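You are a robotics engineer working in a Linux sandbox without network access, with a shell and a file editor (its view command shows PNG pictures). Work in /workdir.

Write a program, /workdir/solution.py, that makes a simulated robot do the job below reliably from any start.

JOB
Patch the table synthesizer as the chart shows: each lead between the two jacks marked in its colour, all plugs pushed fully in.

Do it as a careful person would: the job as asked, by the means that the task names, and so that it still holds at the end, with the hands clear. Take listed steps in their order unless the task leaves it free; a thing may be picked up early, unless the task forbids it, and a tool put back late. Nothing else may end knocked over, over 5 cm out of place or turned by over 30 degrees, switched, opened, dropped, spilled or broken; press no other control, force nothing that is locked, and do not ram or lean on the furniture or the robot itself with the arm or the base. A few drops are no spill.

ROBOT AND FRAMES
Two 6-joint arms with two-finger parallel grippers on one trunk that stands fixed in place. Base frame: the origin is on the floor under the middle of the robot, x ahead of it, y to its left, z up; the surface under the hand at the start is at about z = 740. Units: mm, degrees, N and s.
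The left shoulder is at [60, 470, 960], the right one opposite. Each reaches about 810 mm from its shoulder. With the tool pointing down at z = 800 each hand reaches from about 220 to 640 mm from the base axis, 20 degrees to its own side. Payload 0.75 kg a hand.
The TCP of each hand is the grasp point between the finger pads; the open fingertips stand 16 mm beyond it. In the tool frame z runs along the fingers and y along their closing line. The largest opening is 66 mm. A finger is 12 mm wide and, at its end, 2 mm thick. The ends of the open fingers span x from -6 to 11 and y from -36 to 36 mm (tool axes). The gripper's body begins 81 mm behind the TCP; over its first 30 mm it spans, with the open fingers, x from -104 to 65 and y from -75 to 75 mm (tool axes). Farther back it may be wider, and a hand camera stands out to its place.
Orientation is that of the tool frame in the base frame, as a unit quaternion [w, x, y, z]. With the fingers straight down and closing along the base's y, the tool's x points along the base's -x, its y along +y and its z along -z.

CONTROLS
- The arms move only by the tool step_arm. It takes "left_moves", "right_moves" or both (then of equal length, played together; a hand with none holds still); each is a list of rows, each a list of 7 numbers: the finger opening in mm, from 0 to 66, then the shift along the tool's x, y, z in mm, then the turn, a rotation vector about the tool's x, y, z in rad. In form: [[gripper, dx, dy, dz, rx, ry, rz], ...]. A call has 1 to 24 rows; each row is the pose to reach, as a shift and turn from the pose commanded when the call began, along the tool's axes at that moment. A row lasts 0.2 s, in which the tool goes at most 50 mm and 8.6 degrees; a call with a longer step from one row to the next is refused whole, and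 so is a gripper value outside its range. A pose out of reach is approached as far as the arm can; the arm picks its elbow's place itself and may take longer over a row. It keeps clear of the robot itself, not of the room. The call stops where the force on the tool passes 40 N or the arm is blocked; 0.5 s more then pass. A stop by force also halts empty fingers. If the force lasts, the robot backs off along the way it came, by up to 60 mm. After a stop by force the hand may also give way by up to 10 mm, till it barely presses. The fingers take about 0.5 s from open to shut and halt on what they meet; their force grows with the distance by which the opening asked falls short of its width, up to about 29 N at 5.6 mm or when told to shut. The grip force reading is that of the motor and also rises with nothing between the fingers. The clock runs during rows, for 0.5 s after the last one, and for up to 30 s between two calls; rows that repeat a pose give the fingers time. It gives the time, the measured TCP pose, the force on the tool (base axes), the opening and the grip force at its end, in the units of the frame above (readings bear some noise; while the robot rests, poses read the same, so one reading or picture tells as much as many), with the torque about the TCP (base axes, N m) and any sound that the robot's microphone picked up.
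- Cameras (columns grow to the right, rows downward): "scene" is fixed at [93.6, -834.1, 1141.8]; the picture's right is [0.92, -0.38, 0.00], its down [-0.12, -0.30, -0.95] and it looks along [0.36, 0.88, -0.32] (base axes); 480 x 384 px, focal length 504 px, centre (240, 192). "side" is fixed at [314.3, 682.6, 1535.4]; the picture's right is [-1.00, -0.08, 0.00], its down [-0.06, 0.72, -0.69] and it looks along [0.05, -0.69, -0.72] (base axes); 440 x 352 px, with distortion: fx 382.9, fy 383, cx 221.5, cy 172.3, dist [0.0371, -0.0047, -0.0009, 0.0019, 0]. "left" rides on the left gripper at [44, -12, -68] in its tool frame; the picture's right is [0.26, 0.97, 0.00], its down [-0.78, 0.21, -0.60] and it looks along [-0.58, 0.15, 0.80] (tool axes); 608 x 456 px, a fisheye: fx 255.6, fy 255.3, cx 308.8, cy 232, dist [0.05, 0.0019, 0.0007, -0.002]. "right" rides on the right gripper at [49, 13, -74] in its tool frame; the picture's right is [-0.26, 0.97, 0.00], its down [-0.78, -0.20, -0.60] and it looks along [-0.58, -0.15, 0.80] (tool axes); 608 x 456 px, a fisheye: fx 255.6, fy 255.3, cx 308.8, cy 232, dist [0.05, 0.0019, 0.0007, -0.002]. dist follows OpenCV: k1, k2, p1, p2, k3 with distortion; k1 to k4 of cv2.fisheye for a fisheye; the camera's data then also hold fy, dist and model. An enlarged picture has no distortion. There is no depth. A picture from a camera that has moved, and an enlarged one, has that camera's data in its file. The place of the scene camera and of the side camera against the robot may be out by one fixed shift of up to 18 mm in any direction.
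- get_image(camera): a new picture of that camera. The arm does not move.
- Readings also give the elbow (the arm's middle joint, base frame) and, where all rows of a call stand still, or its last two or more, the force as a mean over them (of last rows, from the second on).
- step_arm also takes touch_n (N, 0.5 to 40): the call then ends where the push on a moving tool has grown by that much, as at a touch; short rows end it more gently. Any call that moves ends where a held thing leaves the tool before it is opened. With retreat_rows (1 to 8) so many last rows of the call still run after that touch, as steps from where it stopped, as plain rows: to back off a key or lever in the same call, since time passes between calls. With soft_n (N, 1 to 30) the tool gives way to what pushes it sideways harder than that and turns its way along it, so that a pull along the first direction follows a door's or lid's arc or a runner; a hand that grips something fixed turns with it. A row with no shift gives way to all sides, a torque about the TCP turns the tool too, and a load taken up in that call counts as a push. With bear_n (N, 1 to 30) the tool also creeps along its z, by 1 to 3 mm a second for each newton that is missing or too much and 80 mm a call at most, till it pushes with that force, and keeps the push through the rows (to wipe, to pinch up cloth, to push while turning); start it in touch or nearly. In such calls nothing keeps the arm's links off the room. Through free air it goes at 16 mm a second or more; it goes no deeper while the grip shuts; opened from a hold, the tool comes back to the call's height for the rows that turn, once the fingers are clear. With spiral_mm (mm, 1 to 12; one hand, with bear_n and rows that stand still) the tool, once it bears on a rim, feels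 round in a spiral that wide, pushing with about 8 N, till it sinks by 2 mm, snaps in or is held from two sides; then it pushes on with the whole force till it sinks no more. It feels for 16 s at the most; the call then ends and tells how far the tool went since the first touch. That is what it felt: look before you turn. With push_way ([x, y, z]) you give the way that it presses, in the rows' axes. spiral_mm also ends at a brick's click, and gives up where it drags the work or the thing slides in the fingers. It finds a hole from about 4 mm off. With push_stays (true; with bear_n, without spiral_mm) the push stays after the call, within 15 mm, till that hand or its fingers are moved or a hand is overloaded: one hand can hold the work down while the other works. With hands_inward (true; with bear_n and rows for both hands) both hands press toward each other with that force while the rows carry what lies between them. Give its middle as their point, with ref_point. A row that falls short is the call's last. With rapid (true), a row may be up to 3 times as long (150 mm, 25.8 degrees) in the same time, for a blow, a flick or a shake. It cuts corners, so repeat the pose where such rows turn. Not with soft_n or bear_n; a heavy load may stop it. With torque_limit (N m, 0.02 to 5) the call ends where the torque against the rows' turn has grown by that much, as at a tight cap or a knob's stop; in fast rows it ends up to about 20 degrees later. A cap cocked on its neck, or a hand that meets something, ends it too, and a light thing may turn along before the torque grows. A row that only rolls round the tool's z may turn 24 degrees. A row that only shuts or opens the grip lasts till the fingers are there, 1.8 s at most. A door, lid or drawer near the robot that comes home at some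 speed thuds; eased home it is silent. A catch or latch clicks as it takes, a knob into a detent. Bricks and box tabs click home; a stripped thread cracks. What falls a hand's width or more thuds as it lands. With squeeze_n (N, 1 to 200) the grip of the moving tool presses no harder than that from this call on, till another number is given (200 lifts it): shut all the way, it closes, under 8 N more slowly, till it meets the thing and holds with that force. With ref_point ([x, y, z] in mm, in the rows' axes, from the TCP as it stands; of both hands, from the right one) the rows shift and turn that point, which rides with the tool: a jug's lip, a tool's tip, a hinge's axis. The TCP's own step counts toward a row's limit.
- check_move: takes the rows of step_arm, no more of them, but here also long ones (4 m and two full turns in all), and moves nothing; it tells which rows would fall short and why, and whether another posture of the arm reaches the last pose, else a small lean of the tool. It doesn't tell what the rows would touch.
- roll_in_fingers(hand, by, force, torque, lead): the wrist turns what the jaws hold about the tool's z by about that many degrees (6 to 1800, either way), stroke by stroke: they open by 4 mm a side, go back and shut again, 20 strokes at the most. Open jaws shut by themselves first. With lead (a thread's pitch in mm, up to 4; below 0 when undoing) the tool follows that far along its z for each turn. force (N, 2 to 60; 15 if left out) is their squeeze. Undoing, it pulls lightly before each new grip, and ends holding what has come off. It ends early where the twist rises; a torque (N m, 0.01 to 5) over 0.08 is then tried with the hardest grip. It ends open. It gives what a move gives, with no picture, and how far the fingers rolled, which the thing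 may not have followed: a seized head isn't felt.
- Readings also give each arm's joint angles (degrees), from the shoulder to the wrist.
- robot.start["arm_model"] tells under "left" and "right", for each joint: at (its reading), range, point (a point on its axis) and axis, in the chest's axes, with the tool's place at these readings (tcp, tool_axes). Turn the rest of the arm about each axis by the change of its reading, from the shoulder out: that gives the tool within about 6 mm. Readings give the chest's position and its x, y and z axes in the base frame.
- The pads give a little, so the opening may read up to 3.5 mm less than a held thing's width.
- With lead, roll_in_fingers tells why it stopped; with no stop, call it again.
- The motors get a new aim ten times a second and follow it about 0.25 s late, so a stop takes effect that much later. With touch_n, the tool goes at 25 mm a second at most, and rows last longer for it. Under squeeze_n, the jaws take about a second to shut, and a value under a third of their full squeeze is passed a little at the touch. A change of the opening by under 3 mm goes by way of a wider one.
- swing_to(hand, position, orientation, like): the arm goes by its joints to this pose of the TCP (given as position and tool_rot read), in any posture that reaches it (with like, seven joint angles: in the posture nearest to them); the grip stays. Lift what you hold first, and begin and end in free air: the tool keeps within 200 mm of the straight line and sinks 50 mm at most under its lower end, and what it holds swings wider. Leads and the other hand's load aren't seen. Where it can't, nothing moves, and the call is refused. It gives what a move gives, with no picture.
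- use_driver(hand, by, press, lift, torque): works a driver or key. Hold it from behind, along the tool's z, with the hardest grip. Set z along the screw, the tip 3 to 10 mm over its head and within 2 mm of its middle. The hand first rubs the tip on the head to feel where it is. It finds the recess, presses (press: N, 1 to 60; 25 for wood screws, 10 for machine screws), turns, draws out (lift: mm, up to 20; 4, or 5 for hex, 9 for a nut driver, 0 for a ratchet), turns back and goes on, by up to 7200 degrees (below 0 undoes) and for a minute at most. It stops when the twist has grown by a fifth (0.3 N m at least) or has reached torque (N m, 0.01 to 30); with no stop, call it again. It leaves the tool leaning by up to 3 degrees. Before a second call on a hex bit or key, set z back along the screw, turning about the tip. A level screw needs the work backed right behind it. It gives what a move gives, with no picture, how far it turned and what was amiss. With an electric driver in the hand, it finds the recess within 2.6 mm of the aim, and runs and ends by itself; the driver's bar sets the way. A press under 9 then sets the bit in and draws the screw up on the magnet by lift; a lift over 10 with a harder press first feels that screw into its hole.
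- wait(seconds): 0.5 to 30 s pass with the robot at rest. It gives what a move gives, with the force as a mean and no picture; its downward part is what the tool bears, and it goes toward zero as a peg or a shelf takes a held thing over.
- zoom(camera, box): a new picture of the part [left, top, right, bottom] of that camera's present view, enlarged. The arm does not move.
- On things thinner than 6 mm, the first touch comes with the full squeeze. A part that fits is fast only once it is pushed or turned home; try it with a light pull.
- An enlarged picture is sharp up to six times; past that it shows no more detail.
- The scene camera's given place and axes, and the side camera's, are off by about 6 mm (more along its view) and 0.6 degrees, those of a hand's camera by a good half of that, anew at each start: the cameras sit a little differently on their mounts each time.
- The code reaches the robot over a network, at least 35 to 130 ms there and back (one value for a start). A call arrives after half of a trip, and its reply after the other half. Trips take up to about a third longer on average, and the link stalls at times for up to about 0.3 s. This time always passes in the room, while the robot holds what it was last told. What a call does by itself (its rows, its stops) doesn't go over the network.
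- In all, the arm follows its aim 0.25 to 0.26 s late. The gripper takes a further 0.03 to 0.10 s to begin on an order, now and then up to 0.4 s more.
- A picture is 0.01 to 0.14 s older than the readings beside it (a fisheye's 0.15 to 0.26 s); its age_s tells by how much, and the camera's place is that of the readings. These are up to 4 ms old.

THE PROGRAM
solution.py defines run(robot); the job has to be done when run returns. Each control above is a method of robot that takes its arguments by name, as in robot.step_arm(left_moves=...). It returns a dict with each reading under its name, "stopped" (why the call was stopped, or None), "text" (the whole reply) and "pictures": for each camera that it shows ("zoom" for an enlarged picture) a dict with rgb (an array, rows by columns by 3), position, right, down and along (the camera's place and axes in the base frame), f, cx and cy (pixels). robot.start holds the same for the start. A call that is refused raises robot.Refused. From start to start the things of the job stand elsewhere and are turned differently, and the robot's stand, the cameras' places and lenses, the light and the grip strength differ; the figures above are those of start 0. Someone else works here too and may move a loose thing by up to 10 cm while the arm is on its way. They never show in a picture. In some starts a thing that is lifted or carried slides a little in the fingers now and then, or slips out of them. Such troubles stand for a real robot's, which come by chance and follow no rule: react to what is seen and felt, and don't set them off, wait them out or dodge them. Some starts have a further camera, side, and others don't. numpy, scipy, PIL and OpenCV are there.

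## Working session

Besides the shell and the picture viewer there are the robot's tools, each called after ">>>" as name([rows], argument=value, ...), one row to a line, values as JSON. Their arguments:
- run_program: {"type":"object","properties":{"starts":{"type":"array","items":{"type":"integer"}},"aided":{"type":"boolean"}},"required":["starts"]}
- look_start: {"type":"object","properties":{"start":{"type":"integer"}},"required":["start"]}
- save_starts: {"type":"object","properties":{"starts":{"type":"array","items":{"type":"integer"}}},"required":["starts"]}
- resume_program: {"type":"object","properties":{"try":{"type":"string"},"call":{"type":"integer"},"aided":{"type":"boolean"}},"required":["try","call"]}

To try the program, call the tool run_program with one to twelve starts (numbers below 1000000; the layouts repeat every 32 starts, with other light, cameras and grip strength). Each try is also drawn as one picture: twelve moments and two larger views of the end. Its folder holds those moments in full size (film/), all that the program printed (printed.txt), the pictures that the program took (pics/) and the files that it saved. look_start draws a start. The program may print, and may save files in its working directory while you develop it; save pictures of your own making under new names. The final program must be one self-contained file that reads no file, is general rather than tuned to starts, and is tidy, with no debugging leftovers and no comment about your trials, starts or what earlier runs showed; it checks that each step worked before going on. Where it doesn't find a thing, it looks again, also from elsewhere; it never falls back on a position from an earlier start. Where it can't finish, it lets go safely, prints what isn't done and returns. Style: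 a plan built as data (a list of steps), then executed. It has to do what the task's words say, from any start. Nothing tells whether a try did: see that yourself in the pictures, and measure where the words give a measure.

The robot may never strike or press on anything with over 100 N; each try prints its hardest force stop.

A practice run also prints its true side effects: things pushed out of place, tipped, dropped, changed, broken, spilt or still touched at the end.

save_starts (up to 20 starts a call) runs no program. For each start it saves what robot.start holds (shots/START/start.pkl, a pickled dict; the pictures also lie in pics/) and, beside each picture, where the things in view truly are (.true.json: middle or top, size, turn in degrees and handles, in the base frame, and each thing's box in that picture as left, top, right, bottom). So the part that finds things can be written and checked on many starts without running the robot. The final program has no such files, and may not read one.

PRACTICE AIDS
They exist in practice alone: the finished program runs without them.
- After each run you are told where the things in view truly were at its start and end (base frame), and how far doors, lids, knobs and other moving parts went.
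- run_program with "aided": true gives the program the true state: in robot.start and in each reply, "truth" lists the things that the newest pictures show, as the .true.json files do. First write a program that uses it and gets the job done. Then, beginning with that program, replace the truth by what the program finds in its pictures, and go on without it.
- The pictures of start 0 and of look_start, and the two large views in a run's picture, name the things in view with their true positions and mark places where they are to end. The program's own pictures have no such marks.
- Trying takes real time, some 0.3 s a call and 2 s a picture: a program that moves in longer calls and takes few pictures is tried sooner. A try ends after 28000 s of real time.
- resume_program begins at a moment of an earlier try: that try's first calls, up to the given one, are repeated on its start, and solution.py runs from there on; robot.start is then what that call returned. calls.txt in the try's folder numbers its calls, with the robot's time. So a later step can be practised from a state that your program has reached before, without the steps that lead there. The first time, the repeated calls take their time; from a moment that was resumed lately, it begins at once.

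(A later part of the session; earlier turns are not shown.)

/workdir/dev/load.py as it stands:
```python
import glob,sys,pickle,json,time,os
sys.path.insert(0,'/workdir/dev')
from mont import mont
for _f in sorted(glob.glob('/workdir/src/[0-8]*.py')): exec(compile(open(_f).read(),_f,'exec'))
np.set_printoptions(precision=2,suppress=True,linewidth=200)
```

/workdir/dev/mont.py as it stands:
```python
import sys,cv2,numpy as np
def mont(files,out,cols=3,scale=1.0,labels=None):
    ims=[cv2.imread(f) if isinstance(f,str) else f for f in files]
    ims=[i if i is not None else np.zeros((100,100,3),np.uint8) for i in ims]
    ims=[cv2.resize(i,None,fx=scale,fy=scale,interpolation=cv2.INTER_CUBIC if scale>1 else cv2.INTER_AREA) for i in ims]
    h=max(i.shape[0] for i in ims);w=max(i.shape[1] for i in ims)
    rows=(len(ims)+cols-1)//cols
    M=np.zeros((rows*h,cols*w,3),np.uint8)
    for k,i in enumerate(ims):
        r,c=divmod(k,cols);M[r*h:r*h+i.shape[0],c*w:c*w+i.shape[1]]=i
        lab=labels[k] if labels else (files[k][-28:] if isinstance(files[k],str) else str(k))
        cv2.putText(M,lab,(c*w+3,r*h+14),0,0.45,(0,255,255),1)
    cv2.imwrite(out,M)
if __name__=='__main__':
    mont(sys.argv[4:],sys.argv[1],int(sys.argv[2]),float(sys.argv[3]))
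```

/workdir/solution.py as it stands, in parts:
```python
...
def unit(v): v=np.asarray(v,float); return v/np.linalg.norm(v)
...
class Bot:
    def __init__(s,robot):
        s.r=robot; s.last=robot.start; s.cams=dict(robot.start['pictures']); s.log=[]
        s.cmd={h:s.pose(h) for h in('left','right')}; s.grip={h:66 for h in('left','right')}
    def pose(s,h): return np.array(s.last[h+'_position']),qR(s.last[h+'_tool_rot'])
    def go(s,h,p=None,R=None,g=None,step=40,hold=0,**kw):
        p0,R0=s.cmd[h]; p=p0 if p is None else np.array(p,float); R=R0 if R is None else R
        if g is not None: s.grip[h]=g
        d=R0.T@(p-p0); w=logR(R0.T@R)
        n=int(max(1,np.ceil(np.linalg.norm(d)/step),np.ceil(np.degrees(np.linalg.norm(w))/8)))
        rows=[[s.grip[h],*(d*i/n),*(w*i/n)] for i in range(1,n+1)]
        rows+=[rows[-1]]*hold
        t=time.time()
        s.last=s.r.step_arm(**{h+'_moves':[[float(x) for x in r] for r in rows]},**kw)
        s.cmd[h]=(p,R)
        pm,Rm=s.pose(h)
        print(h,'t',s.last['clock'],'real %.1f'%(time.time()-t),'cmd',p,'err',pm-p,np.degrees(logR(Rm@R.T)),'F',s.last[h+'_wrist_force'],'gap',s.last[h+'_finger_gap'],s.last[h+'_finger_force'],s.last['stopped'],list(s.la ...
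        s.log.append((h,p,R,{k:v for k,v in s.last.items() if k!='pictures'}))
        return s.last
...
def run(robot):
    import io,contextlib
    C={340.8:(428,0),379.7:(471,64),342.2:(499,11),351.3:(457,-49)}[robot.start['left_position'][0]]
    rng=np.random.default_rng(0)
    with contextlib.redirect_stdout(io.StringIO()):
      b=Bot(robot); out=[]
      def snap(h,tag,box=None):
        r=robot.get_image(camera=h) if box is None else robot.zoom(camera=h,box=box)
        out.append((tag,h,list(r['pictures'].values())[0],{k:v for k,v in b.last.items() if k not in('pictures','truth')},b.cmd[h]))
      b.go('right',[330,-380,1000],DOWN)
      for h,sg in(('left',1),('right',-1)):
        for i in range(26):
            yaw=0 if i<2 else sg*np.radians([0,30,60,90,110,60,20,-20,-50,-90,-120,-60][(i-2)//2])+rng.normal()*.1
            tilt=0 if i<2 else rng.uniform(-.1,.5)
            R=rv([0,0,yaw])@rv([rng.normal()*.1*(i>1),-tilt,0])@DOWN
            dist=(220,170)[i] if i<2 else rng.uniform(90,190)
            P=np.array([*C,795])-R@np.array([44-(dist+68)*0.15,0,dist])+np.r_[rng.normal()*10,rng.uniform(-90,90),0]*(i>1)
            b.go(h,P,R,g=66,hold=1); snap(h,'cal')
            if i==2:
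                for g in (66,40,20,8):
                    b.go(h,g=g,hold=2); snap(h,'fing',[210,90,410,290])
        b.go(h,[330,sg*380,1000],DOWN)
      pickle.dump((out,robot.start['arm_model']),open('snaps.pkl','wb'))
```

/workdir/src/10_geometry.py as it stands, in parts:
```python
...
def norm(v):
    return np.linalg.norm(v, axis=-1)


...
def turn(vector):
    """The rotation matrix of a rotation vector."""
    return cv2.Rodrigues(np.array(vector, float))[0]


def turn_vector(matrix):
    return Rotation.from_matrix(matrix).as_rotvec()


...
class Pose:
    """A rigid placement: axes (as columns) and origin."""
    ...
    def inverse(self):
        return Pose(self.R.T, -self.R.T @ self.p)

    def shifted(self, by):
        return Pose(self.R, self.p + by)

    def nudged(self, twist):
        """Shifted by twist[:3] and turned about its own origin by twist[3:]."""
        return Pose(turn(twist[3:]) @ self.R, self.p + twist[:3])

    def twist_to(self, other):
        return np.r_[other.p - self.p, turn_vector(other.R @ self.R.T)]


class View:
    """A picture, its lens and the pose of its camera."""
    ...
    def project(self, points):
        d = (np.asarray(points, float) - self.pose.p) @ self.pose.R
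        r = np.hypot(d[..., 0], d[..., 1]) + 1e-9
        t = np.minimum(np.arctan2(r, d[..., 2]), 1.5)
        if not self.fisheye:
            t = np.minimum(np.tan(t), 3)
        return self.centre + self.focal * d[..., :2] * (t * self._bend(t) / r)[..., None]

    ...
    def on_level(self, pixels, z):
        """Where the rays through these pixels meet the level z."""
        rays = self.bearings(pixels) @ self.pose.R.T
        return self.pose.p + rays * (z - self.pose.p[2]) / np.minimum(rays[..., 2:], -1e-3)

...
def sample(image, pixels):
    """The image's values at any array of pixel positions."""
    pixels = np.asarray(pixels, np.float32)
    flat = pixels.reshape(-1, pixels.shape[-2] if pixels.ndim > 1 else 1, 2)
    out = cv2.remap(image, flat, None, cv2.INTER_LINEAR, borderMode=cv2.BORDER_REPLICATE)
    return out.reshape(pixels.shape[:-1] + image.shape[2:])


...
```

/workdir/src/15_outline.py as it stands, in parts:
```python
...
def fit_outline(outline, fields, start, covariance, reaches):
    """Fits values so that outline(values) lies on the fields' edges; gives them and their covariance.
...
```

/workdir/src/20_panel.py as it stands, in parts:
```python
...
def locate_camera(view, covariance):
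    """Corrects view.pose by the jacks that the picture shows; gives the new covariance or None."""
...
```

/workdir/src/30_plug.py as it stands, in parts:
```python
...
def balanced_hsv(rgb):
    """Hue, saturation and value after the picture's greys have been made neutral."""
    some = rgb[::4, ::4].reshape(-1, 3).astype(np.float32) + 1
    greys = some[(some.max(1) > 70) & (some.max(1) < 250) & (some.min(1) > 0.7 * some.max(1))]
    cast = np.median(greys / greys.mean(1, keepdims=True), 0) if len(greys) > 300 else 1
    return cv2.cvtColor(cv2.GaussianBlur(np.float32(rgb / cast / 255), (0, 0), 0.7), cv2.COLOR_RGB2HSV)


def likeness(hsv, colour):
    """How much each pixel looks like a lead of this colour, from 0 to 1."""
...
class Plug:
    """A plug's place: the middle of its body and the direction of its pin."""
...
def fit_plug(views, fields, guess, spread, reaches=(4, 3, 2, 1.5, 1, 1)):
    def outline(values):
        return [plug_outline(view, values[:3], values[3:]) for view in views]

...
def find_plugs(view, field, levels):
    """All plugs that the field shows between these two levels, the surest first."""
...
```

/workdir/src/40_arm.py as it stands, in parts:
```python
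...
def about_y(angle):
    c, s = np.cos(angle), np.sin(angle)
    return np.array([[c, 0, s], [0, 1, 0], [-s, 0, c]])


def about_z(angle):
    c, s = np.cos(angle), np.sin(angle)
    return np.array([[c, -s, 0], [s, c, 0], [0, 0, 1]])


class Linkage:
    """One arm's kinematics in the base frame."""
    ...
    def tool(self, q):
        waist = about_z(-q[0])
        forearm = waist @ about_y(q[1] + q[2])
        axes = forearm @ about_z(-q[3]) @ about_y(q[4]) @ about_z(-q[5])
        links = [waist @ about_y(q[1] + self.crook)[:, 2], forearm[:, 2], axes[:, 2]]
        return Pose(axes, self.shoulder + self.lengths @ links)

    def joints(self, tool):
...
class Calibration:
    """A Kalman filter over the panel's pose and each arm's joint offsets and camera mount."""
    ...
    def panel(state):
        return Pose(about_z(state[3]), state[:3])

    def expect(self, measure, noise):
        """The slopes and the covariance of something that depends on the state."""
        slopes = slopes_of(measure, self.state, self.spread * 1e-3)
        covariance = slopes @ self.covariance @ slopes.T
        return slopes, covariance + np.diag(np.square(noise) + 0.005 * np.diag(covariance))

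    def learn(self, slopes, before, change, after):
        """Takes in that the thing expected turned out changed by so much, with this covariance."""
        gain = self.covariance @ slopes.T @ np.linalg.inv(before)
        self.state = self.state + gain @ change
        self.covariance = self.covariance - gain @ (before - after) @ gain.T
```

```bash
cd /workdir && cat > src/50_hand.py <<'E'
# The angle by which each joint rests behind its aim after it has turned forward, and backward.
LAG_FORWARD = np.radians([0.2, 0.95, 0.45, 0.5, 0.35, 0.2])
LAG_BACKWARD = -np.radians([0.2, 1.35, 0.45, 0.5, 0.35, 0.2])
# The edges of a fingertip that the hand's camera sees, from the plane of its pad outward.
FINGER_EDGES = np.array([[[12.8, 14.6, -9], [8.3, 2, 16]], [[8, 0, 16], [-1.55, 0, 16]], [[-1.55, 0, 16], [-10.8, 2.5, -9]]])
GRIP = np.array([3.0, 0.0, 11.0])  # where the axis of a held plug passes between the pads


def tool_axes(facing, lean=0.0, sway=0.0):
    """Fingers down and the camera looking toward `facing`; a lean points the fingers that way too."""
    axes = about_z(np.radians(facing)) @ turn([np.radians(sway), 0, 0]) @ about_y(-np.radians(lean))
    return axes * [-1, 1, -1]


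def placed(axes, point, on_tool=GRIP):
    """The tool's pose that brings a point of the tool to a point of the room."""
    return Pose(axes, point - axes @ on_tool)


class Hand:
    """One arm with its gripper and camera. Poses are true ones, in the panel's frame."""

    def __init__(self, robot, name, calibration):
        self.robot, self.name, self.calibration = robot, name, calibration
        self.side = 1 if name == "left" else -1
        first = 4 if name == "left" else 16
        self.offsets, self.mount_error = slice(first, first + 6), slice(first + 6, first + 12)
        self.linkage = Linkage(robot.start["arm_model"][name], robot.start["chest position"])
        self.note(robot.start)
        self.aim, self.opening, self.lag = self.reading, 66.0, np.zeros(6)
        self.lens = View(robot.start["pictures"][name])
        self.told_mount = self.reading.inverse() @ self.lens.told

    def note(self, reply):
        self.reply = reply
        axes = Rotation.from_quat(np.roll(reply[self.name + "_tool_rot"], -1)).as_matrix()
        self.reading = Pose(axes, reply[self.name + "_position"])
        self.angles = self.linkage.joints(self.reading)
        self.gap = reply[self.name + "_finger_gap"]

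    def tool_at(self, angles, state):
        return Calibration.panel(state).inverse() @ self.linkage.tool(angles + state[self.offsets])

    def mount_at(self, state):
        return self.told_mount.nudged(state[self.mount_error])

    @property
    def pose(self):
        return self.tool_at(self.angles, self.calibration.state)

    @property
    def mount(self):
        return self.mount_at(self.calibration.state)

    def angles_for(self, pose):
        state = self.calibration.state
        return self.linkage.joints(Calibration.panel(state) @ pose) - state[self.offsets]

    def ease(self, pose):
        """By how many degrees the arm stays clear of its limits and of awkward postures at this pose."""
        q = self.angles_for(pose)
        low, high = self.linkage.limits.T
        return np.degrees(min(*(q - low), *(high - q), q[2] - 0.42, q[4] - 0.25, 1.6 - abs(q[3])))

    def way_through(self, goals, pace):
        """Joint angles along straight lines through the goals, one set for each row."""
        way, here = [], self.angles
        for goal in goals:
            there = self.angles_for(goal)
            start, end = self.linkage.tool(here).p, self.linkage.tool(there).p
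            turns = [self.linkage.tool(q).R for q in np.linspace(here, there, 5)]
            swing = sum(norm(turn_vector(a.T @ b)) for a, b in zip(turns, turns[1:]))
            count = int(max(norm(end - start) / pace, swing / 0.135)) + 1
            for part in np.arange(1, count) / count:
                axes = self.linkage.tool(here + (there - here) * part).R
                way.append(self.linkage.joints(Pose(axes, start + (end - start) * part)))
            way.append(there)
            here = there
        return way

    def move(self, *goals, opening=None, pace=42, rest=0, **options):
        """Goes through the goals, aiming each joint ahead by its lag. Tells whether it got there unhindered."""
        self.opening = self.opening if opening is None else opening
        aims, last = [self.aim], self.angles
        for angles in self.way_through(goals, pace):
            moving = np.abs(angles - last) > 3e-4
            self.lag = np.where(moving, np.where(angles > last, LAG_FORWARD, LAG_BACKWARD), self.lag)
            last = np.where(moving, angles, last)
            previous = aims[-1]
            twist = previous.twist_to(self.linkage.tool(angles + self.lag))
            count = int(max(norm(twist[:3]) / 49, norm(twist[3:]) / 0.148)) + 1
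            aims += [previous.nudged(twist * (i + 1) / count) for i in range(count)]
        return self.play(aims[1:] + aims[-1:] * rest or aims, options)

    def play(self, aims, options):
        while aims:
            steps = [self.aim.inverse() @ aim for aim in aims[:20]]
            rows = [[float(v) for v in (self.opening, *step.p, *turn_vector(step.R))] for step in steps]
            self.note(self.robot.step_arm(**{self.name + "_moves": rows}, **options))
            self.aim, aims = aims[len(rows) - 1], aims[len(rows):]
            if self.reply["stopped"]:
                self.aim, self.lag = self.reading, np.zeros(6)
                return False
        return True

    def picture(self, around=None, size=180):
        """A picture from the hand's camera, enlarged round a point if one is given."""
        self.lens.pose = self.pose @ self.mount
        if around is None:
            return View(self.robot.get_image(camera=self.name)["pictures"][self.name], self.lens.pose)
        limit = np.array(self.lens.rgb.shape[1::-1]) - size
        corner = np.clip(self.lens.project(around) - np.divide(size, 2), 0, limit)
        box = [int(v) for v in (*corner, *(corner + size))]
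        return View(self.robot.zoom(camera=self.name, box=box)["pictures"]["zoom"], self.lens.pose)

    def take_bearings(self, view):
        """Corrects the view's pose and the calibration by the jacks in it. Tells whether it could."""
        guess = view.pose
        slopes, before = self.calibration.expect(
            lambda state: guess.twist_to(self.tool_at(self.angles, state) @ self.mount_at(state)),
            np.repeat([0.8, 0.003], 3))
        after = locate_camera(view, before)
        if after is not None:
            self.calibration.learn(slopes, before, guess.twist_to(view.pose), after)
        return after is not None

    def find_fingertips(self):
        """Learns where the camera sits from the fingertips' outline. Tells whether it saw them well."""
        view, mount = self.picture(self.pose(GRIP), 220), self.mount
        view.pose = mount
        grey = cv2.cvtColor(view.rgb, cv2.COLOR_RGB2GRAY).astype(np.float32)
        field = -np.minimum(cv2.GaussianBlur(grey, (0, 0), 1), 130) / 100
        points = np.concatenate([np.linspace(*edge, 14)[1:-1] for edge in FINGER_EDGES]) + [0, self.gap / 2, 0]
        runs = np.repeat(FINGER_EDGES[:, 1] - FINGER_EDGES[:, 0], 12, 0)
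        points, runs = np.r_[points, points * [1, -1, 1]], np.r_[runs, runs * [-1, 1, -1]]
        pairs = np.stack([points, points + unit(np.cross(points - mount.p, runs))], 1)
        shifts = np.mgrid[-8:9, -8:9, -20:21:2.5].reshape(3, -1).T @ mount.R.T
        beside = view.project(points[::2, None] + (pairs[::2, 1:] - pairs[::2, :1]) * [[-1], [1]] + shifts[:, None, None])
        best = shifts[np.argmax(np.mean(sample(field, beside.reshape(len(shifts), -1, 2)) * np.tile([1, -1], 36), 1))]
        shift, _, held = fit_outline(lambda by: [view.project(pairs + by)], [field], best, 9 * np.eye(3), (2, 1, 1, 0.5))
        if held.mean() < 0.6:
            return False
        slopes, before = self.calibration.expect(lambda state: self.mount_at(state).inverse()(GRIP), np.full(3, 0.25))
        self.calibration.learn(slopes, before, shift @ mount.R, np.zeros((3, 3)))
        return True


E
cat > dev/dbg.py <<'E'

# ---------------- development helpers
import pickle, time, sys, traceback
np.set_printoptions(precision=2,suppress=True,linewidth=200)
SNAPS=[];LOG=open('log.txt','w');T0=time.time();STATE={'clock':0,'n':0}
def log(*a): print('[%d %.1f %d]'%(STATE['n'],STATE['clock'],time.time()-T0),*a,file=LOG,flush=True)
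class Spy:
    def __init__(s,r): s._r=r;s.start=r.start;s.Refused=r.Refused;STATE['robot']=s
    def __getattr__(s,k):
        def f(**kw):
            r=getattr(s._r,k)(**kw);STATE['n']+=1;STATE['clock']=r.get('clock',STATE['clock'])
            if 'truth' in r: STATE['truth']=r['truth']
            ex=[l for l in r['text'].split('\n') if not l.startswith(('clock','left_','right_','chest','left joints','right joints'))]
            if ex and k not in('zoom','get_image'): log('   TEXT',' | '.join(ex))
            return r
        return f
_move=Hand.move
def move(s,*g,**kw):
    ok=_move(s,*g,**kw);e=g[-1].twist_to(s.pose) if g else np.zeros(6)
    log(s.name[0],'move',s.pose(GRIP).round(1),'err',e[:3].round(1),np.degrees(e[3:]).round(1),'F',s.reply[s.name+'_wrist_force'],'gap',s.gap,s.reply[s.name+'_finger_force'],'lag',np.degrees(s.linkage.joints(s.aim)-s.angles),'ease %d'%s.ease(s.pose),kw or '')
    return ok
Hand.move=move
_pic=Hand.picture
def picture(s,*a,**kw):
    v=_pic(s,*a,**kw);v.n=STATE['n'];v.hand=s.name;v.gap=s.gap;v.tool=s.pose;v.mount=s.mount;v.tag=STATE.get('tag');v.by=sys._getframe(1).f_code.co_name;SNAPS.append(v);return v
Hand.picture=picture
_tb=Hand.take_bearings
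def take_bearings(s,v):
    g=v.pose;ok=_tb(s,v);e=g.twist_to(v.pose)
    log(s.name[0],'bearings',ok,e[:3].round(1),np.degrees(e[3:]),ok and (len(v.free_jacks),round(v.misfit,1)));return ok
Hand.take_bearings=take_bearings
def watch(cal,X,size,cam='scene'):
    r=STATE['robot'];v=View(r.start['pictures'][cam]);X=cal.panel(cal.state)(X);u=v.project(X);h=size/2*v.focal[0]/norm(X-v.pose.p)
    H,W=v.rgb.shape[:2]
    try: r.zoom(camera=cam,box=[int(x) for x in (max(0,u[0]-h*1.25),max(0,u[1]-h),min(W,u[0]+h*1.25),min(H,u[1]+h))])
    except r.Refused as e: log('refused',e)
def dump():
    def plain(x): return (x.R,x.p) if isinstance(x,Pose) else x
    pickle.dump([{k:plain(x) for k,x in v.__dict__.items() if k not in('hsv','fields')} for v in SNAPS],open('snaps.pkl','wb'))
E
cat >> dev/load.py <<'E'
def snaps(run):
    out=[]
    for d in pickle.load(open(glob.glob(f'/workdir/runs/{run}')[0]+'/snaps.pkl','rb')):
        v=View.__new__(View);v.__dict__={k:Pose(*x) if k in('pose','told','tool','mount') else x for k,x in d.items()};out.append(v)
    return out
E
cat > dev/e1.py <<'E'
def looking_at(hand,target,facing,lean,dist):
    axes=tool_axes(facing,lean)
    return placed(axes,np.array(target,float),hand.mount.p+dist*unit([-0.13,0,1]))
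def setup(robot):
    cal=Calibration();cal.state[:3]=450,0,795
    L,R=Hand(robot,'left',cal),Hand(robot,'right',cal)
    def park(h): h.move(cal.panel(cal.state).inverse()@Pose(tool_axes(-30*h.side),[330,h.side*430,980]))
    park(R)
    return cal,L,R,park
def calib(h):
    s=h.side
    for t,f,l,d in (((0,0,0),-10*s,25,300),((0,20*s,0),0,20,260),((0,60*s,0),-60*s,5,200),((0,60*s,0),30*s,15,190)):
        h.move(looking_at(h,t,f,l,d),rest=1,opening=50);v=h.picture();h.take_bearings(v)
        if d==260: log('fingers',h.find_fingertips(),h.mount.p)
    log('panel',h.calibration.state[:4],h.mount.p)
def flat_plugs(v,colour,z=-49):
    f=likeness(balanced_hsv(v.rgb),colour);out=[]
    for p in find_plugs(v,f,(z,z)):
        m=v.on_level(v.project(p.middle),z);a=v.on_level(v.project(p.at(10)),z)-m
        out.append(fit_plug([v],[f],Plug(m,a),[5,5,2,.2,.2,.03]))
    return sorted(out,key=lambda p:-p.support)
def pick(h,colour,p,theta,along=1):
    fac=np.degrees(np.arctan2(-p.axis[1],-p.axis[0]));A=tool_axes(fac,theta-90)
    for up in (50,18):
        h.move(placed(A,p.at(along)+UP*up),opening=34,rest=1)
        v=h.picture(p.middle,150);f=likeness(balanced_hsv(v.rgb),colour)
        c=[q for q in flat_plugs(v,colour) if norm(q.middle-p.middle)<20]
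        p=fit_plug([v],[f],c[0] if c else p,[5,5,2,.2,.2,.03]);log('plug',p.middle,p.axis,p.support)
    p.middle[2]=max(p.middle[2],-49.5)
    h.move(placed(A,p.at(along)),opening=24,pace=10)
    h.move(opening=0)
    h.move(h.pose.shifted(UP*90))
    h.picture(h.pose(GRIP),170)
def experiment(robot):
    cal,L,R,park=setup(robot);h=L;calib(h)
    h.move(looking_at(h,(-50,290,-55),90,0,280),opening=66,rest=1);v=h.picture()
    colour='blue';STATE['tag']=colour
    ps=flat_plugs(v,colour);log([(p.middle,p.axis,p.support) for p in ps])
    p=max(ps[:2],key=lambda p:p.middle[0])
    pick(h,colour,p,90)
    A=tool_axes(0,25);W=np.array([-71,100,0.])
    h.move(placed(A,W+[-12,0,30]),rest=1);v=h.picture();h.take_bearings(v);h.picture(h.pose(GRIP),170)
    sq=SQ[round(robot.start['left_position'][0])%len(SQ)]
    h.move(squeeze_n=sq,rest=1)
    for d in ((-12,0,6),(-12,0,-3),(-10,0,-8),(-7,0,-12)):
        h.move(placed(A,W+d),pace=6,rest=1);h.picture(h.pose(GRIP),170);watch(cal,W,110)
    h.move(placed(A,W+[-14,0,-10]),pace=6)
    h.move(squeeze_n=200,rest=1)
    h.move(placed(A,W+[-14,0,45]),rest=1);h.picture(h.pose(GRIP),170);watch(cal,W+[0,0,40],110)
    h.move(placed(A,JACKS[11]+[0,0,40]),rest=1);v=h.picture();h.take_bearings(v);h.picture(h.pose(GRIP),170);watch(cal,JACKS[11]+[0,0,30],110);watch(cal,W,400)
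SQ=[4,8]
def run(robot):
    try: experiment(Spy(robot))
    except Exception: log(traceback.format_exc());print('EXC')
    dump()
E
cat > dev/mk.sh <<'E'
#!/bin/sh
cd /workdir; cat src/[0-8]*.py dev/dbg.py "$@" > solution.py && python3 -m py_compile solution.py
E
chmod +x dev/mk.sh; dev/mk.sh dev/e1.py
```

```text
(no output)
```

>>> run_program(starts=[14,2,29,19])

```text
start 14: the program ran to its end; ended at 35 s after 46 calls; force stops 0; side effects: patch blue lead b is still touched; picture: runs/009_start14/film.png
truly, at the start (base frame, mm): red patch lead middle [432.0, -313.0, 744.0]; red plug middle [394.0, -225.0, 746.0], turned -165.0 degrees; red plug middle [429.0, -217.0, 746.0], turned -168.0 degrees; yellow patch lead middle [458.0, 392.0, 745.0]; yellow plug middle [409.0, 316.0, 746.0], turned -39.0 degrees; yellow plug middle [444.0, 298.0, 747.0], turned -28.0 degrees; pink patch lead middle [537.0, 297.0, 743.0]; pink plug middle [580.0, 210.0, 746.0], turned 142.0 degrees; pink plug middle [611.0, 233.0, 746.0], turned -155.0 degrees; green patch lead middle [338.0, -338.0, 743.0]; green plug middle [304.0, -247.0, 746.0], turned 29.0 degrees; green plug middle [342.0, -241.0, 746.0], turned 177.0 degrees; purple patch lead middle [558.0, -352.0, 743.0]; purple plug middle [583.0, -258.0, 746.0], turned 130.0 degrees; purple plug middle [617.0, -275.0, 746.0], turned -5.0 degrees; blue patch lead middle [342.0, 365.0, 743.0]
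truly, at the end (base frame, mm): red patch lead middle [432.0, -313.0, 744.0]; red plug middle [394.0, -225.0, 746.0], turned -165.0 degrees; red plug middle [429.0, -217.0, 746.0], turned -168.0 degrees; yellow patch lead middle [458.0, 392.0, 745.0]; yellow plug middle [409.0, 316.0, 746.0], turned -39.0 degrees; yellow plug middle [444.0, 298.0, 747.0], turned -28.0 degrees; pink patch lead middle [537.0, 297.0, 743.0]; pink plug middle [580.0, 210.0, 746.0], turned 142.0 degrees; pink plug middle [611.0, 233.0, 746.0], turned -155.0 degrees; green patch lead middle [338.0, -338.0, 743.0]; green plug middle [304.0, -247.0, 746.0], turned 29.0 degrees; green plug middle [342.0, -241.0, 746.0], turned 177.0 degrees; purple patch lead middle [558.0, -352.0, 743.0]; purple plug middle [583.0, -258.0, 746.0], turned 130.0 degrees; purple plug middle [617.0, -275.0, 746.0], turned -5.0 degrees; blue patch lead middle [376.0, 141.0, 841.0]

start 2: the program ran to its end; ended at 37 s after 46 calls; force stops 0; side effects: patch blue lead b is still touched; picture: runs/009_start2/film.png
truly, at the start (base frame, mm): red patch lead middle [494.0, -340.0, 743.0]; red plug middle [444.0, -259.0, 746.0], turned 140.0 degrees; red plug middle [479.0, -243.0, 746.0], turned 46.0 degrees; yellow patch lead middle [457.0, 396.0, 743.0]; yellow plug middle [447.0, 300.0, 746.0], turned 54.0 degrees; yellow plug middle [484.0, 303.0, 746.0], turned 121.0 degrees; pink patch lead middle [650.0, 288.0, 743.0]; pink plug middle [629.0, 194.0, 746.0], turned 13.0 degrees; pink plug middle [666.0, 192.0, 746.0], turned 160.0 degrees; green patch lead middle [388.0, -327.0, 743.0]; green plug middle [364.0, -233.0, 746.0], turned 24.0 degrees; green plug middle [402.0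, -231.0, 746.0], turned 172.0 degrees; purple patch lead middle [668.0, -315.0, 743.0]; purple plug middle [616.0, -233.0, 746.0], turned 177.0 degrees; purple plug middle [652.0, -219.0, 746.0], turned 42.0 degrees; blue patch lead middle [362.0, 337.0, 743.0]
truly, at the end (base frame, mm): red patch lead middle [494.0, -340.0, 743.0]; red plug middle [444.0, -259.0, 746.0], turned 140.0 degrees; red plug middle [479.0, -243.0, 746.0], turned 46.0 degrees; yellow patch lead middle [457.0, 396.0, 743.0]; yellow plug middle [447.0, 300.0, 746.0], turned 54.0 degrees; yellow plug middle [484.0, 303.0, 746.0], turned 121.0 degrees; pink patch lead middle [650.0, 288.0, 743.0]; pink plug middle [629.0, 194.0, 746.0], turned 13.0 degrees; pink plug middle [666.0, 192.0, 746.0], turned 160.0 degrees; green patch lead middle [388.0, -327.0, 743.0]; green plug middle [364.0, -233.0, 746.0], turned 24.0 degrees; green plug middle [402.0, -231.0, 746.0], turned 172.0 degrees; purple patch lead middle [668.0, -315.0, 743.0]; purple plug middle [616.0, -233.0, 746.0], turned 177.0 degrees; purple plug middle [652.0, -219.0, 746.0], turned 42.0 degrees; blue patch lead middle [433.0, 131.0, 834.0]

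start 29: the program ran to its end; ended at 34 s after 46 calls; force stops 0; side effects: patch blue lead b is still touched; picture: runs/009_start29/film.png
truly, at the start (base frame, mm): red patch lead middle [427.0, -453.0, 743.0]; red plug middle [422.0, -357.0, 746.0], turned 33.0 degrees; red plug middle [459.0, -362.0, 746.0], turned 12.0 degrees; yellow patch lead middle [457.0, 298.0, 743.0]; yellow plug middle [440.0, 202.0, 746.0], turned 34.0 degrees; yellow plug middle [478.0, 203.0, 746.0], turned 134.0 degrees; pink patch lead middle [691.0, 259.0, 743.0]; pink plug middle [657.0, 168.0, 746.0], turned 6.0 degrees; pink plug middle [695.0, 162.0, 746.0], turned 152.0 degrees; green patch lead middle [306.0, -395.0, 742.0]; green plug middle [336.0, -303.0, 746.0], turned -29.0 degrees; green plug middle [369.0, -322.0, 746.0], turned -29.0 degrees; purple patch lead middle [658.0, -430.0, 743.0]; purple plug middle [610.0, -346.0, 746.0], turned 174.0 degrees; purple plug middle [647.0, -334.0, 746.0], turned 39.0 degrees; blue patch lead middle [352.0, 298.0, 743.0]
truly, at the end (base frame, mm): red patch lead middle [427.0, -453.0, 743.0]; red plug middle [422.0, -357.0, 746.0], turned 33.0 degrees; red plug middle [459.0, -362.0, 746.0], turned 12.0 degrees; yellow patch lead middle [457.0, 298.0, 743.0]; yellow plug middle [440.0, 202.0, 746.0], turned 44.0 degrees; yellow plug middle [478.0, 203.0, 746.0], turned 134.0 degrees; pink patch lead middle [691.0, 259.0, 743.0]; pink plug middle [657.0, 168.0, 746.0], turned 6.0 degrees; pink plug middle [695.0, 162.0, 746.0], turned 152.0 degrees; green patch lead middle [306.0, -395.0, 742.0]; green plug middle [336.0, -303.0, 746.0], turned -29.0 degrees; green plug middle [369.0,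 -322.0, 746.0], turned -29.0 degrees; purple patch lead middle [658.0, -430.0, 743.0]; purple plug middle [610.0, -346.0, 746.0], turned 174.0 degrees; purple plug middle [647.0, -334.0, 746.0], turned 39.0 degrees; blue patch lead middle [459.0, 41.0, 837.0]

start 19: the program ran to its end; ended at 35 s after 46 calls; force stops 0; side effects: patch blue lead b is still touched; picture: runs/009_start19/film.png
truly, at the start (base frame, mm): red patch lead middle [401.0, -325.0, 743.0]; red plug middle [399.0, -229.0, 746.0], turned 118.0 degrees; red plug middle [436.0, -236.0, 746.0], turned 10.0 degrees; yellow patch lead middle [408.0, 357.0, 743.0]; yellow plug middle [386.0, 263.0, 746.0], turned 31.0 degrees; yellow plug middle [423.0, 261.0, 746.0], turned 131.0 degrees; pink patch lead middle [568.0, 362.0, 743.0]; pink plug middle [551.0, 266.0, 746.0], turned 16.0 degrees; pink plug middle [589.0, 267.0, 746.0], turned 163.0 degrees; green patch lead middle [302.0, -360.0, 743.0]; green plug middle [312.0, -263.0, 746.0], turned 4.0 degrees; green plug middle [348.0, -274.0, 746.0], turned 151.0 degrees; purple patch lead middle [559.0, -369.0, 743.0]; purple plug middle [549.0, -272.0, 746.0], turned 164.0 degrees; purple plug middle [587.0, -277.0, 746.0], turned 155.0 degrees; blue patch lead middle [300.0, 361.0, 743.0]
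truly, at the end (base frame, mm): red patch lead middle [401.0, -325.0, 743.0]; red plug middle [399.0, -229.0, 746.0], turned 118.0 degrees; red plug middle [436.0, -236.0, 746.0], turned 10.0 degrees; yellow patch lead middle [408.0, 357.0, 743.0]; yellow plug middle [386.0, 263.0, 746.0], turned 31.0 degrees; yellow plug middle [423.0, 261.0, 746.0], turned 131.0 degrees; pink patch lead middle [568.0, 362.0, 743.0]; pink plug middle [551.0, 266.0, 746.0], turned 16.0 degrees; pink plug middle [589.0, 267.0, 746.0], turned 163.0 degrees; green patch lead middle [302.0, -360.0, 743.0]; green plug middle [312.0, -263.0, 746.0], turned 4.0 degrees; green plug middle [348.0, -274.0, 746.0], turned 151.0 degrees; purple patch lead middle [559.0, -369.0, 743.0]; purple plug middle [549.0, -272.0, 746.0], turned 164.0 degrees; purple plug middle [587.0, -277.0, 746.0], turned 155.0 degrees; blue patch lead middle [381.0, 125.0, 840.0]
```

```bash
cd /workdir && cat runs/009_start14/log.txt | cut -c1-230; P=runs/009_start14/pics; python3 dev/mont.py view/a.png 6 0.52 $(ls $P/*zoom.png | tail -18)
```

```text
[1 2.0 1] r move [-124.5 -429.2  177. ] err [-2.   2.3  3. ] [ 0.  -0.5  0.3] F [3.7, 0.2, 1.5] gap 66.1 0.1 lag [ 0.79 -0.56  0.3   0.43 -0.52  0.54] ease 52 
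[2 3.6 2] l move [-81.   28.5 193.7] err [-1.4  0.4 -2.5] [ 0.6 -0.1  0. ] F [0.2, 0.3, 1.8] gap 50.2 0.1 lag [-0.05  0.81  0.2  -0.1  -0.52 -0.07] ease 44 {'rest': 1, 'opening': 50}
[3 3.6 4] l bearings True [ 63.8 -17.8   2.8] [ 1.99 -0.6   0.36] (19, np.float64(2.9))
[4 5.1 5] l move [-51.8  32.9 161.8] err [-3.7 -1.  -3.9] [ 0.2  0.2 -0. ] F [3.3, -6.3, 0.7] gap 50.2 0.1 lag [-0.23 -1.51 -0.01  0.53 -0.16 -0.29] ease 47 {'rest': 1, 'opening': 50}
[5 5.1 7] l bearings True [ 1.6 -2.8  0.8] [-0.24  0.09 -0.15] (24, np.float64(2.4))
[6 5.1 8] fingers True [ 52.3  -14.29 -80.64]
[7 7.8 9] l move [ 17.8  54.6 106.7] err [-1.6 -0.3 -1.6] [-0.1  0.4  0.4] F [-4.7, 4.0, -0.9] gap 50.2 0.1 lag [-0.22  0.93 -0.72  0.14  0.48 -0.49] ease 37 {'rest': 1, 'opening': 50}
[8 7.8 10] l bearings True [-0.4  1.1 -0.3] [-0.28 -0.39  0.06] (13, np.float64(1.3))
[9 11.0 12] l move [-8.6 72.9 97.9] err [-0.4  0.7 -2. ] [ 0.5 -0.3 -0.1] F [4.6, -6.2, -0.3] gap 50.2 0.0 lag [-0.   -1.5   0.19  0.08 -0.28 -0.07] ease 40 {'rest': 1, 'opening': 50}
[10 11.0 14] l bearings True [-0.3 -0.1  0.5] [-0.15  0.05  0.06] (15, np.float64(2.8))
[10 11.0 14] panel [387.72  25.16 795.2   -0.01] [ 52.2  -14.49 -80.65]
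[11 13.7 15] l move [-65.7 298.  134.7] err [-1.3 -4.9  3.6] [-1.  -0.   0.6] F [2.8, -2.5, -0.9] gap 66.1 0.1 lag [-0.56 -0.94  0.76 -0.48  0.11 -0.36] ease 50 {'opening': 66, 'rest': 1}
[12 13.7 17] [(array([-35.92, 253.05, -49.99]), array([ 0.01, -1.  ,  0.  ]), np.float64(1.0)), (array([-73.27, 253.85, -49.58]), array([0.05, 1.  , 0.  ]), np.float64(0.6283570298017599))]
[13 15.3 18] l move [-35.7 249.1  -2. ] err [ 0.1 -2.9 -2.1] [-0.  -0.3 -0.4] F [-2.0, 2.0, 2.1] gap 33.8 0.0 lag [-0.26  0.55 -0.34 -0.33  0.2  -0.03] ease 27 {'opening': 34, 'rest': 1}
[14 15.3 20] plug [-35.46 252.13 -53.38] [ 0.01 -1.    0.01] 0.9743589743589743
[15 16.4 20] l move [-39.1 249.6 -38.5] err [-3.5 -1.5 -3.2] [-0.5  0.5  0.2] F [-0.4, -0.4, 1.5] gap 33.8 0.0 lag [-0.3   0.65  0.01 -0.72  0.27  0.45] ease 21 {'opening': 34, 'rest': 1}
[16 16.4 21] plug [-36.66 252.93 -53.19] [ 0.01 -1.    0.02] 0.9743589743589743
[17 17.5 22] l move [-36.1 249.9 -49.9] err [ 0.5 -1.9 -0.4] [-0.3 -0.1  0.1] F [-2.8, 1.7, 1.5] gap 23.9 0.1 lag [-0.3   0.81 -0.29 -0.89 -0.15  0.37] ease 19 {'opening': 24, 'pace': 10}
[18 18.5 23] l move [-35.  249.4 -50.3] err [0. 0. 0.] [0. 0. 0.] F [-3.4, 1.6, 1.2] gap 10.6 33.0 lag [-0.25  0.69 -0.19 -0.97  0.09  0.58] ease 19 {'opening': 0}
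[19 19.6 25] l move [-33.  249.   42.1] err [ 1.9 -0.4  2.4] [-0.2 -0.4 -0.1] F [0.8, -1.2, -3.1] gap 10.6 32.8 lag [-0.08 -1.11 -0.24 -0.53  0.32  0.42] ease 34 
[21 23.0 31] l move [-81.7  98.8  31.9] err [ 1.2 -1.3  1.9] [ 0.1 -0.6  0.2] F [-0.6, 3.3, 1.0] gap 10.6 33.3 lag [ 0.02  0.91 -0.11  0.15 -0.79 -0.85] ease 27 {'rest': 1}
[22 23.0 33] l bearings True [-0.1  0.6 -0.2] [0.   0.04 0.12] (11, np.float64(1.0))
[24 24.4 35] l move [-82.1  97.4  31.4] err [0. 0. 0.] [0. 0. 0.] F [-0.6, 0.4, 0.5] gap 11.0 6.3 lag [-0.06  0.87 -0.14  0.21 -0.27 -0.4 ] ease 26 {'squeeze_n': 4, 'rest': 1}
[25 26.2 37] l move [-80.7 101.1   6.7] err [2.2 1.1 0.7] [ 0.4 -0.4 -0.3] F [-1.0, -0.4, 1.6] gap 11.0 5.5 lag [-0.08  0.92  0.52  0.18 -0.63  0.2 ] ease 23 {'pace': 6, 'rest': 1}
[28 27.9 41] l move [-81.2 100.4  -2.1] err [1.6 0.4 0.8] [ 0.3 -0.7 -0.1] F [0.8, -0.1, 3.9] gap 11.8 4.0 lag [ 0.11  0.92  0.46  0.58 -0.64 -0.58] ease 22 {'pace': 6, 'rest': 1}
[31 29.0 44] l move [-80.6  99.2  -7.6] err [ 0.3 -0.9  0.4] [ 0.  -0.2  0.3] F [-3.4, 3.0, 3.1] gap 11.8 3.7 lag [-0.33  0.82 -0.16  0.64 -0.73 -0.68] ease 22 {'pace': 6, 'rest': 1}
[34 30.1 47] l move [-78.2 100.1 -11.6] err [-0.2  0.1  0.3] [ 0.3 -0.4 -0.4] F [-2.0, -0.2, 2.2] gap 11.8 4.0 lag [-0.44  0.96  0.34  0.27 -0.54 -0.56] ease 21 {'pace': 6, 'rest': 1}
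[37 31.1 50] l move [-86.4 101.7 -10.7] err [-1.4  1.6 -0.7] [ 0.3 -0.3  0.5] F [1.4, -4.1, -4.1] gap 11.8 4.3 lag [-0.15 -1.42  0.23  1.15 -0.14 -1.09] ease 22 {'pace': 6}
[38 31.9 51] l move [-87.3 102.1 -11. ] err [0. 0. 0.] [0. 0. 0.] F [0.8, -2.9, -3.6] gap 10.6 33.3 lag [-0.15 -1.38  0.17  0.75 -0.13 -1.  ] ease 22 {'squeeze_n': 200, 'rest': 1}
[39 33.0 53] l move [-85.3 101.6  43.8] err [-0.2  1.6 -1.2] [0.1 0.1 0.4] F [0.2, -0.1, -2.7] gap 10.6 32.9 lag [-0.15 -1.38 -0.67  0.55  0.35 -0.65] ease 28 {'rest': 1}
[42 34.3 56] l move [-49.4  27.7  37.8] err [-1.3 -0.4 -2.2] [0.  0.1 0.8] F [-1.2, 5.5, 0.2] gap 10.6 32.6 lag [-0.39  0.58 -0.23  0.46  0.05 -1.08] ease 36 {'rest': 1}
[43 34.3 58] l bearings True [-0.1  1.  -0.3] [-0.03 -0.05 -0.06] (15, np.float64(2.5))
```

View /workdir/view/a.png

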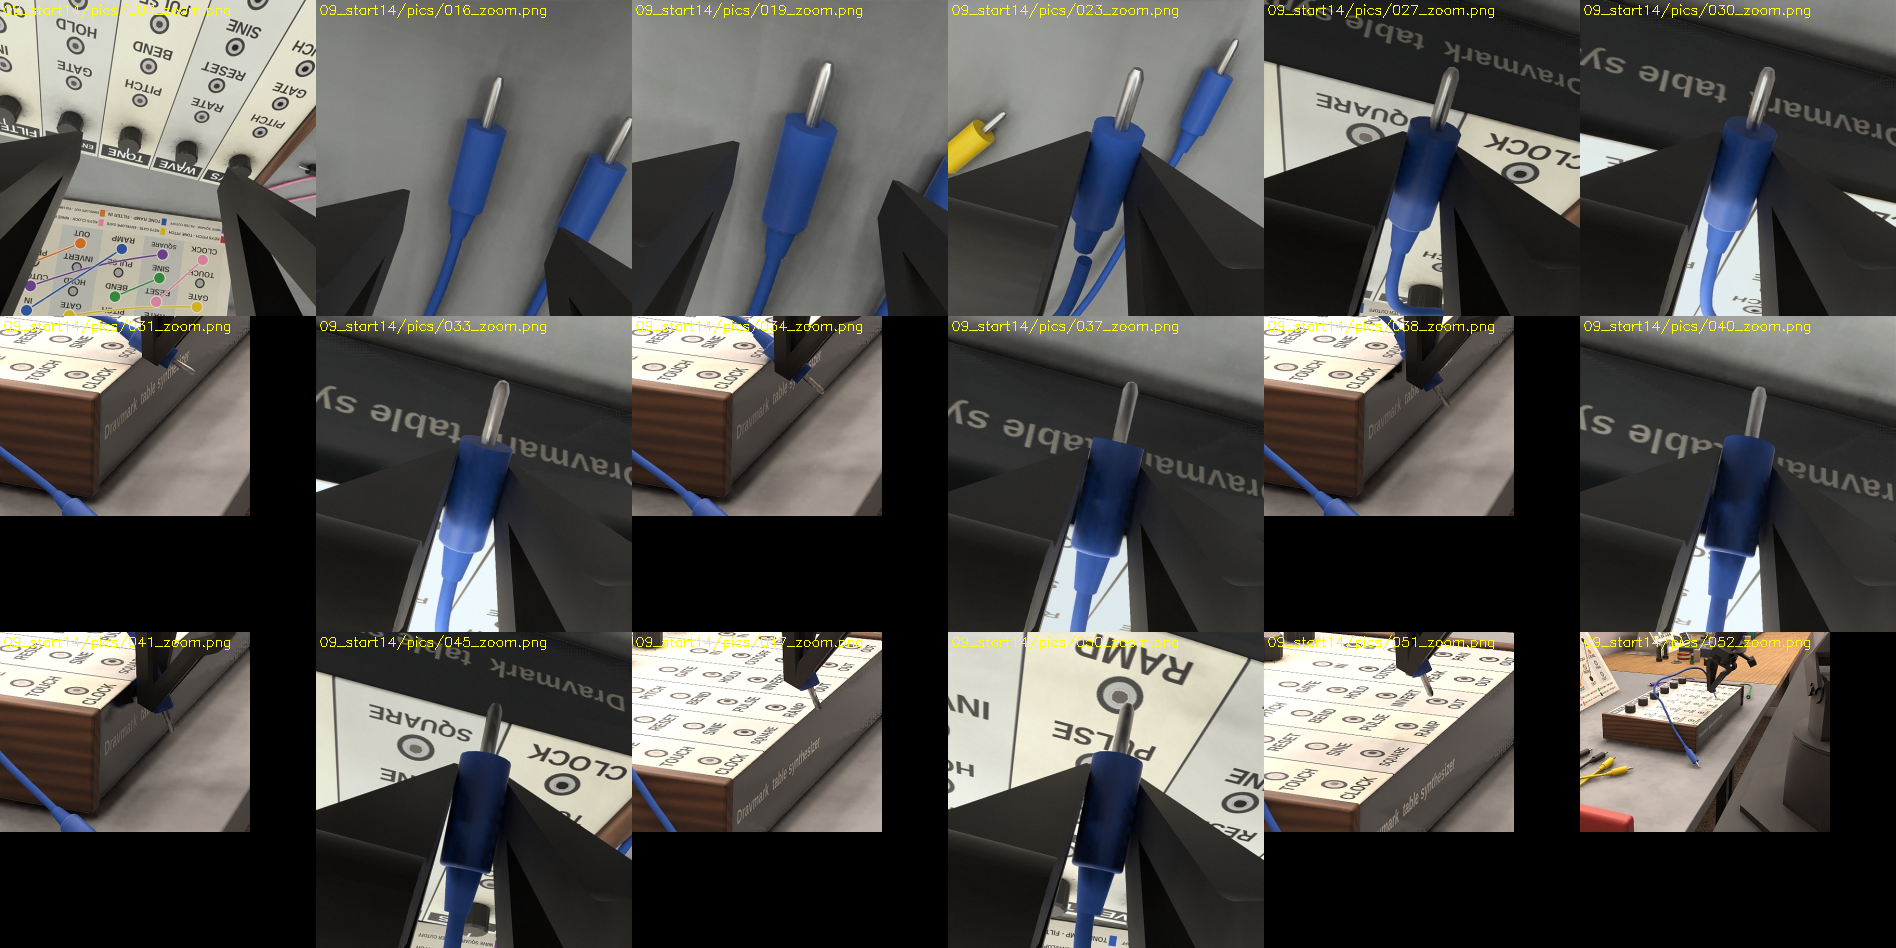

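```bash
cd /workdir && grep -h -E "plug|squeeze|fingers" runs/009_start{2,29,19}/log.txt | cut -c1-200; cat > dev/t2.py <<'E'
from dev.load import *
ims=[]
for s in (14,2,29,19):
    V=snaps(f'009_start{s}');Z=[v for v in V if v.by=='pick'][:2]
    v=Z[1];f=likeness(balanced_hsv(v.rgb),'blue')
    p=fit_plug([v],[f],Plug(v.tool(GRIP)*[1,1,0]+[0,0,-49],v.tool.R[:,0]),[5,5,.01,.2,.2,.001],(6,4,3,2,1,1))
    side=np.cross(UP,p.axis);a,b=np.mgrid[32:-32:-1/14,-10:10:1/14]
    im=sample(v.rgb,v.project(p.middle+a[...,None]*p.axis+b[...,None]*side))[...,::-1];im=(255*(im/255)**.7).astype(np.uint8).copy()
    for k in range(-30,31):
        cv2.line(im,(0,int((32-k)*14)),(30 if k%5==0 else 10,int((32-k)*14)),(0,0,255))
    for k in range(-9,10):
        for y in (200,700):cv2.line(im,(int((10+k)*14),y),(int((10+k)*14),y+(20 if k%6==0 else 8)),(0,0,255))
    ims.append(im);print(v.pose.p-p.middle,p.axis)
mont(ims,'view/a.png',4,1)
E
python3 -m dev.t2
```

```text
[6 4.7 6] fingers True [ 48.67 -13.62 -76.55]
[14 15.4 18] plug [-36.45 245.72 -51.95] [ 0.02 -1.    0.01] 0.9743589743589743
[16 16.6 20] plug [-36.57 245.63 -51.14] [ 0.02 -1.    0.01] 0.9487179487179487
[24 25.2 35] l move [-81.6  99.5  29.9] err [0. 0. 0.] [0. 0. 0.] F [-2.3, 4.0, 0.8] gap 11.1 8.7 lag [ 0.18  0.81 -0.26 -0.35 -0.43 -0.07] ease 34 {'squeeze_n': 8, 'rest': 1}
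[38 33.8 52] l move [-84.8 100.6 -10.7] err [0. 0. 0.] [0. 0. 0.] F [2.9, -5.2, -2.7] gap 10.8 33.3 lag [ 0.21 -1.48  0.52 -0.46  0.19  0.27] ease 29 {'squeeze_n': 200, 'rest': 1}
[6 4.6 7] fingers True [ 48.03 -10.83 -74.55]
[14 15.0 19] plug [-53.24 298.23 -52.63] [ 0.09 -1.    0.  ] 0.9743589743589743
[16 16.1 21] plug [-53.11 297.51 -51.45] [ 0.1  -1.    0.01] 0.9743589743589743
[24 24.0 33] l move [-82.6 101.3  28.5] err [0. 0. 0.] [0. 0. 0.] F [-1.6, 3.0, 0.5] gap 11.0 8.1 lag [ 0.09  0.74 -0.47  0.    0.11 -0.1 ] ease 26 {'squeeze_n': 8, 'rest': 1}
[38 30.9 50] l move [-87.  101.7 -13.9] err [0. 0. 0.] [0. 0. 0.] F [3.8, -6.3, -2.3] gap 10.8 22.5 lag [ 0.16 -1.48 -0.02  0.28 -0.08 -0.16] ease 23 {'squeeze_n': 200, 'rest': 1}
[6 5.0 8] fingers True [ 49.14 -13.48 -77.5 ]
[14 15.3 20] plug [-31.   276.01 -52.97] [ 0.04 -1.    0.01] 0.9743589743589743
[16 16.4 21] plug [-31.49 275.83 -52.45] [ 0.04 -1.    0.01] 0.9743589743589743
[24 24.1 34] l move [-81.1 100.6  29.4] err [0. 0. 0.] [0. 0. 0.] F [-1.1, 3.4, 0.1] gap 11.3 4.7 lag [ 0.15  0.78 -0.4   0.07 -0.36 -0.24] ease 35 {'squeeze_n': 4, 'rest': 1}
[38 31.7 51] l move [-85.8 102.5 -10.6] err [0. 0. 0.] [0. 0. 0.] F [2.4, -5.1, -2.4] gap 10.6 29.8 lag [ 0.21 -1.37  0.42  0.03 -0.22  0.06] ease 31 {'squeeze_n': 200, 'rest': 1}
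[ 12.97 -50.1  102.48] [ 0.01 -1.    0.01]
[ 13.77 -46.59  99.88] [ 0.02 -1.    0.  ]
[ 14.71 -43.28 100.08] [ 0.09 -1.   -0.  ]
[ 15.86 -46.03 100.07] [ 0.04 -1.    0.  ]
```

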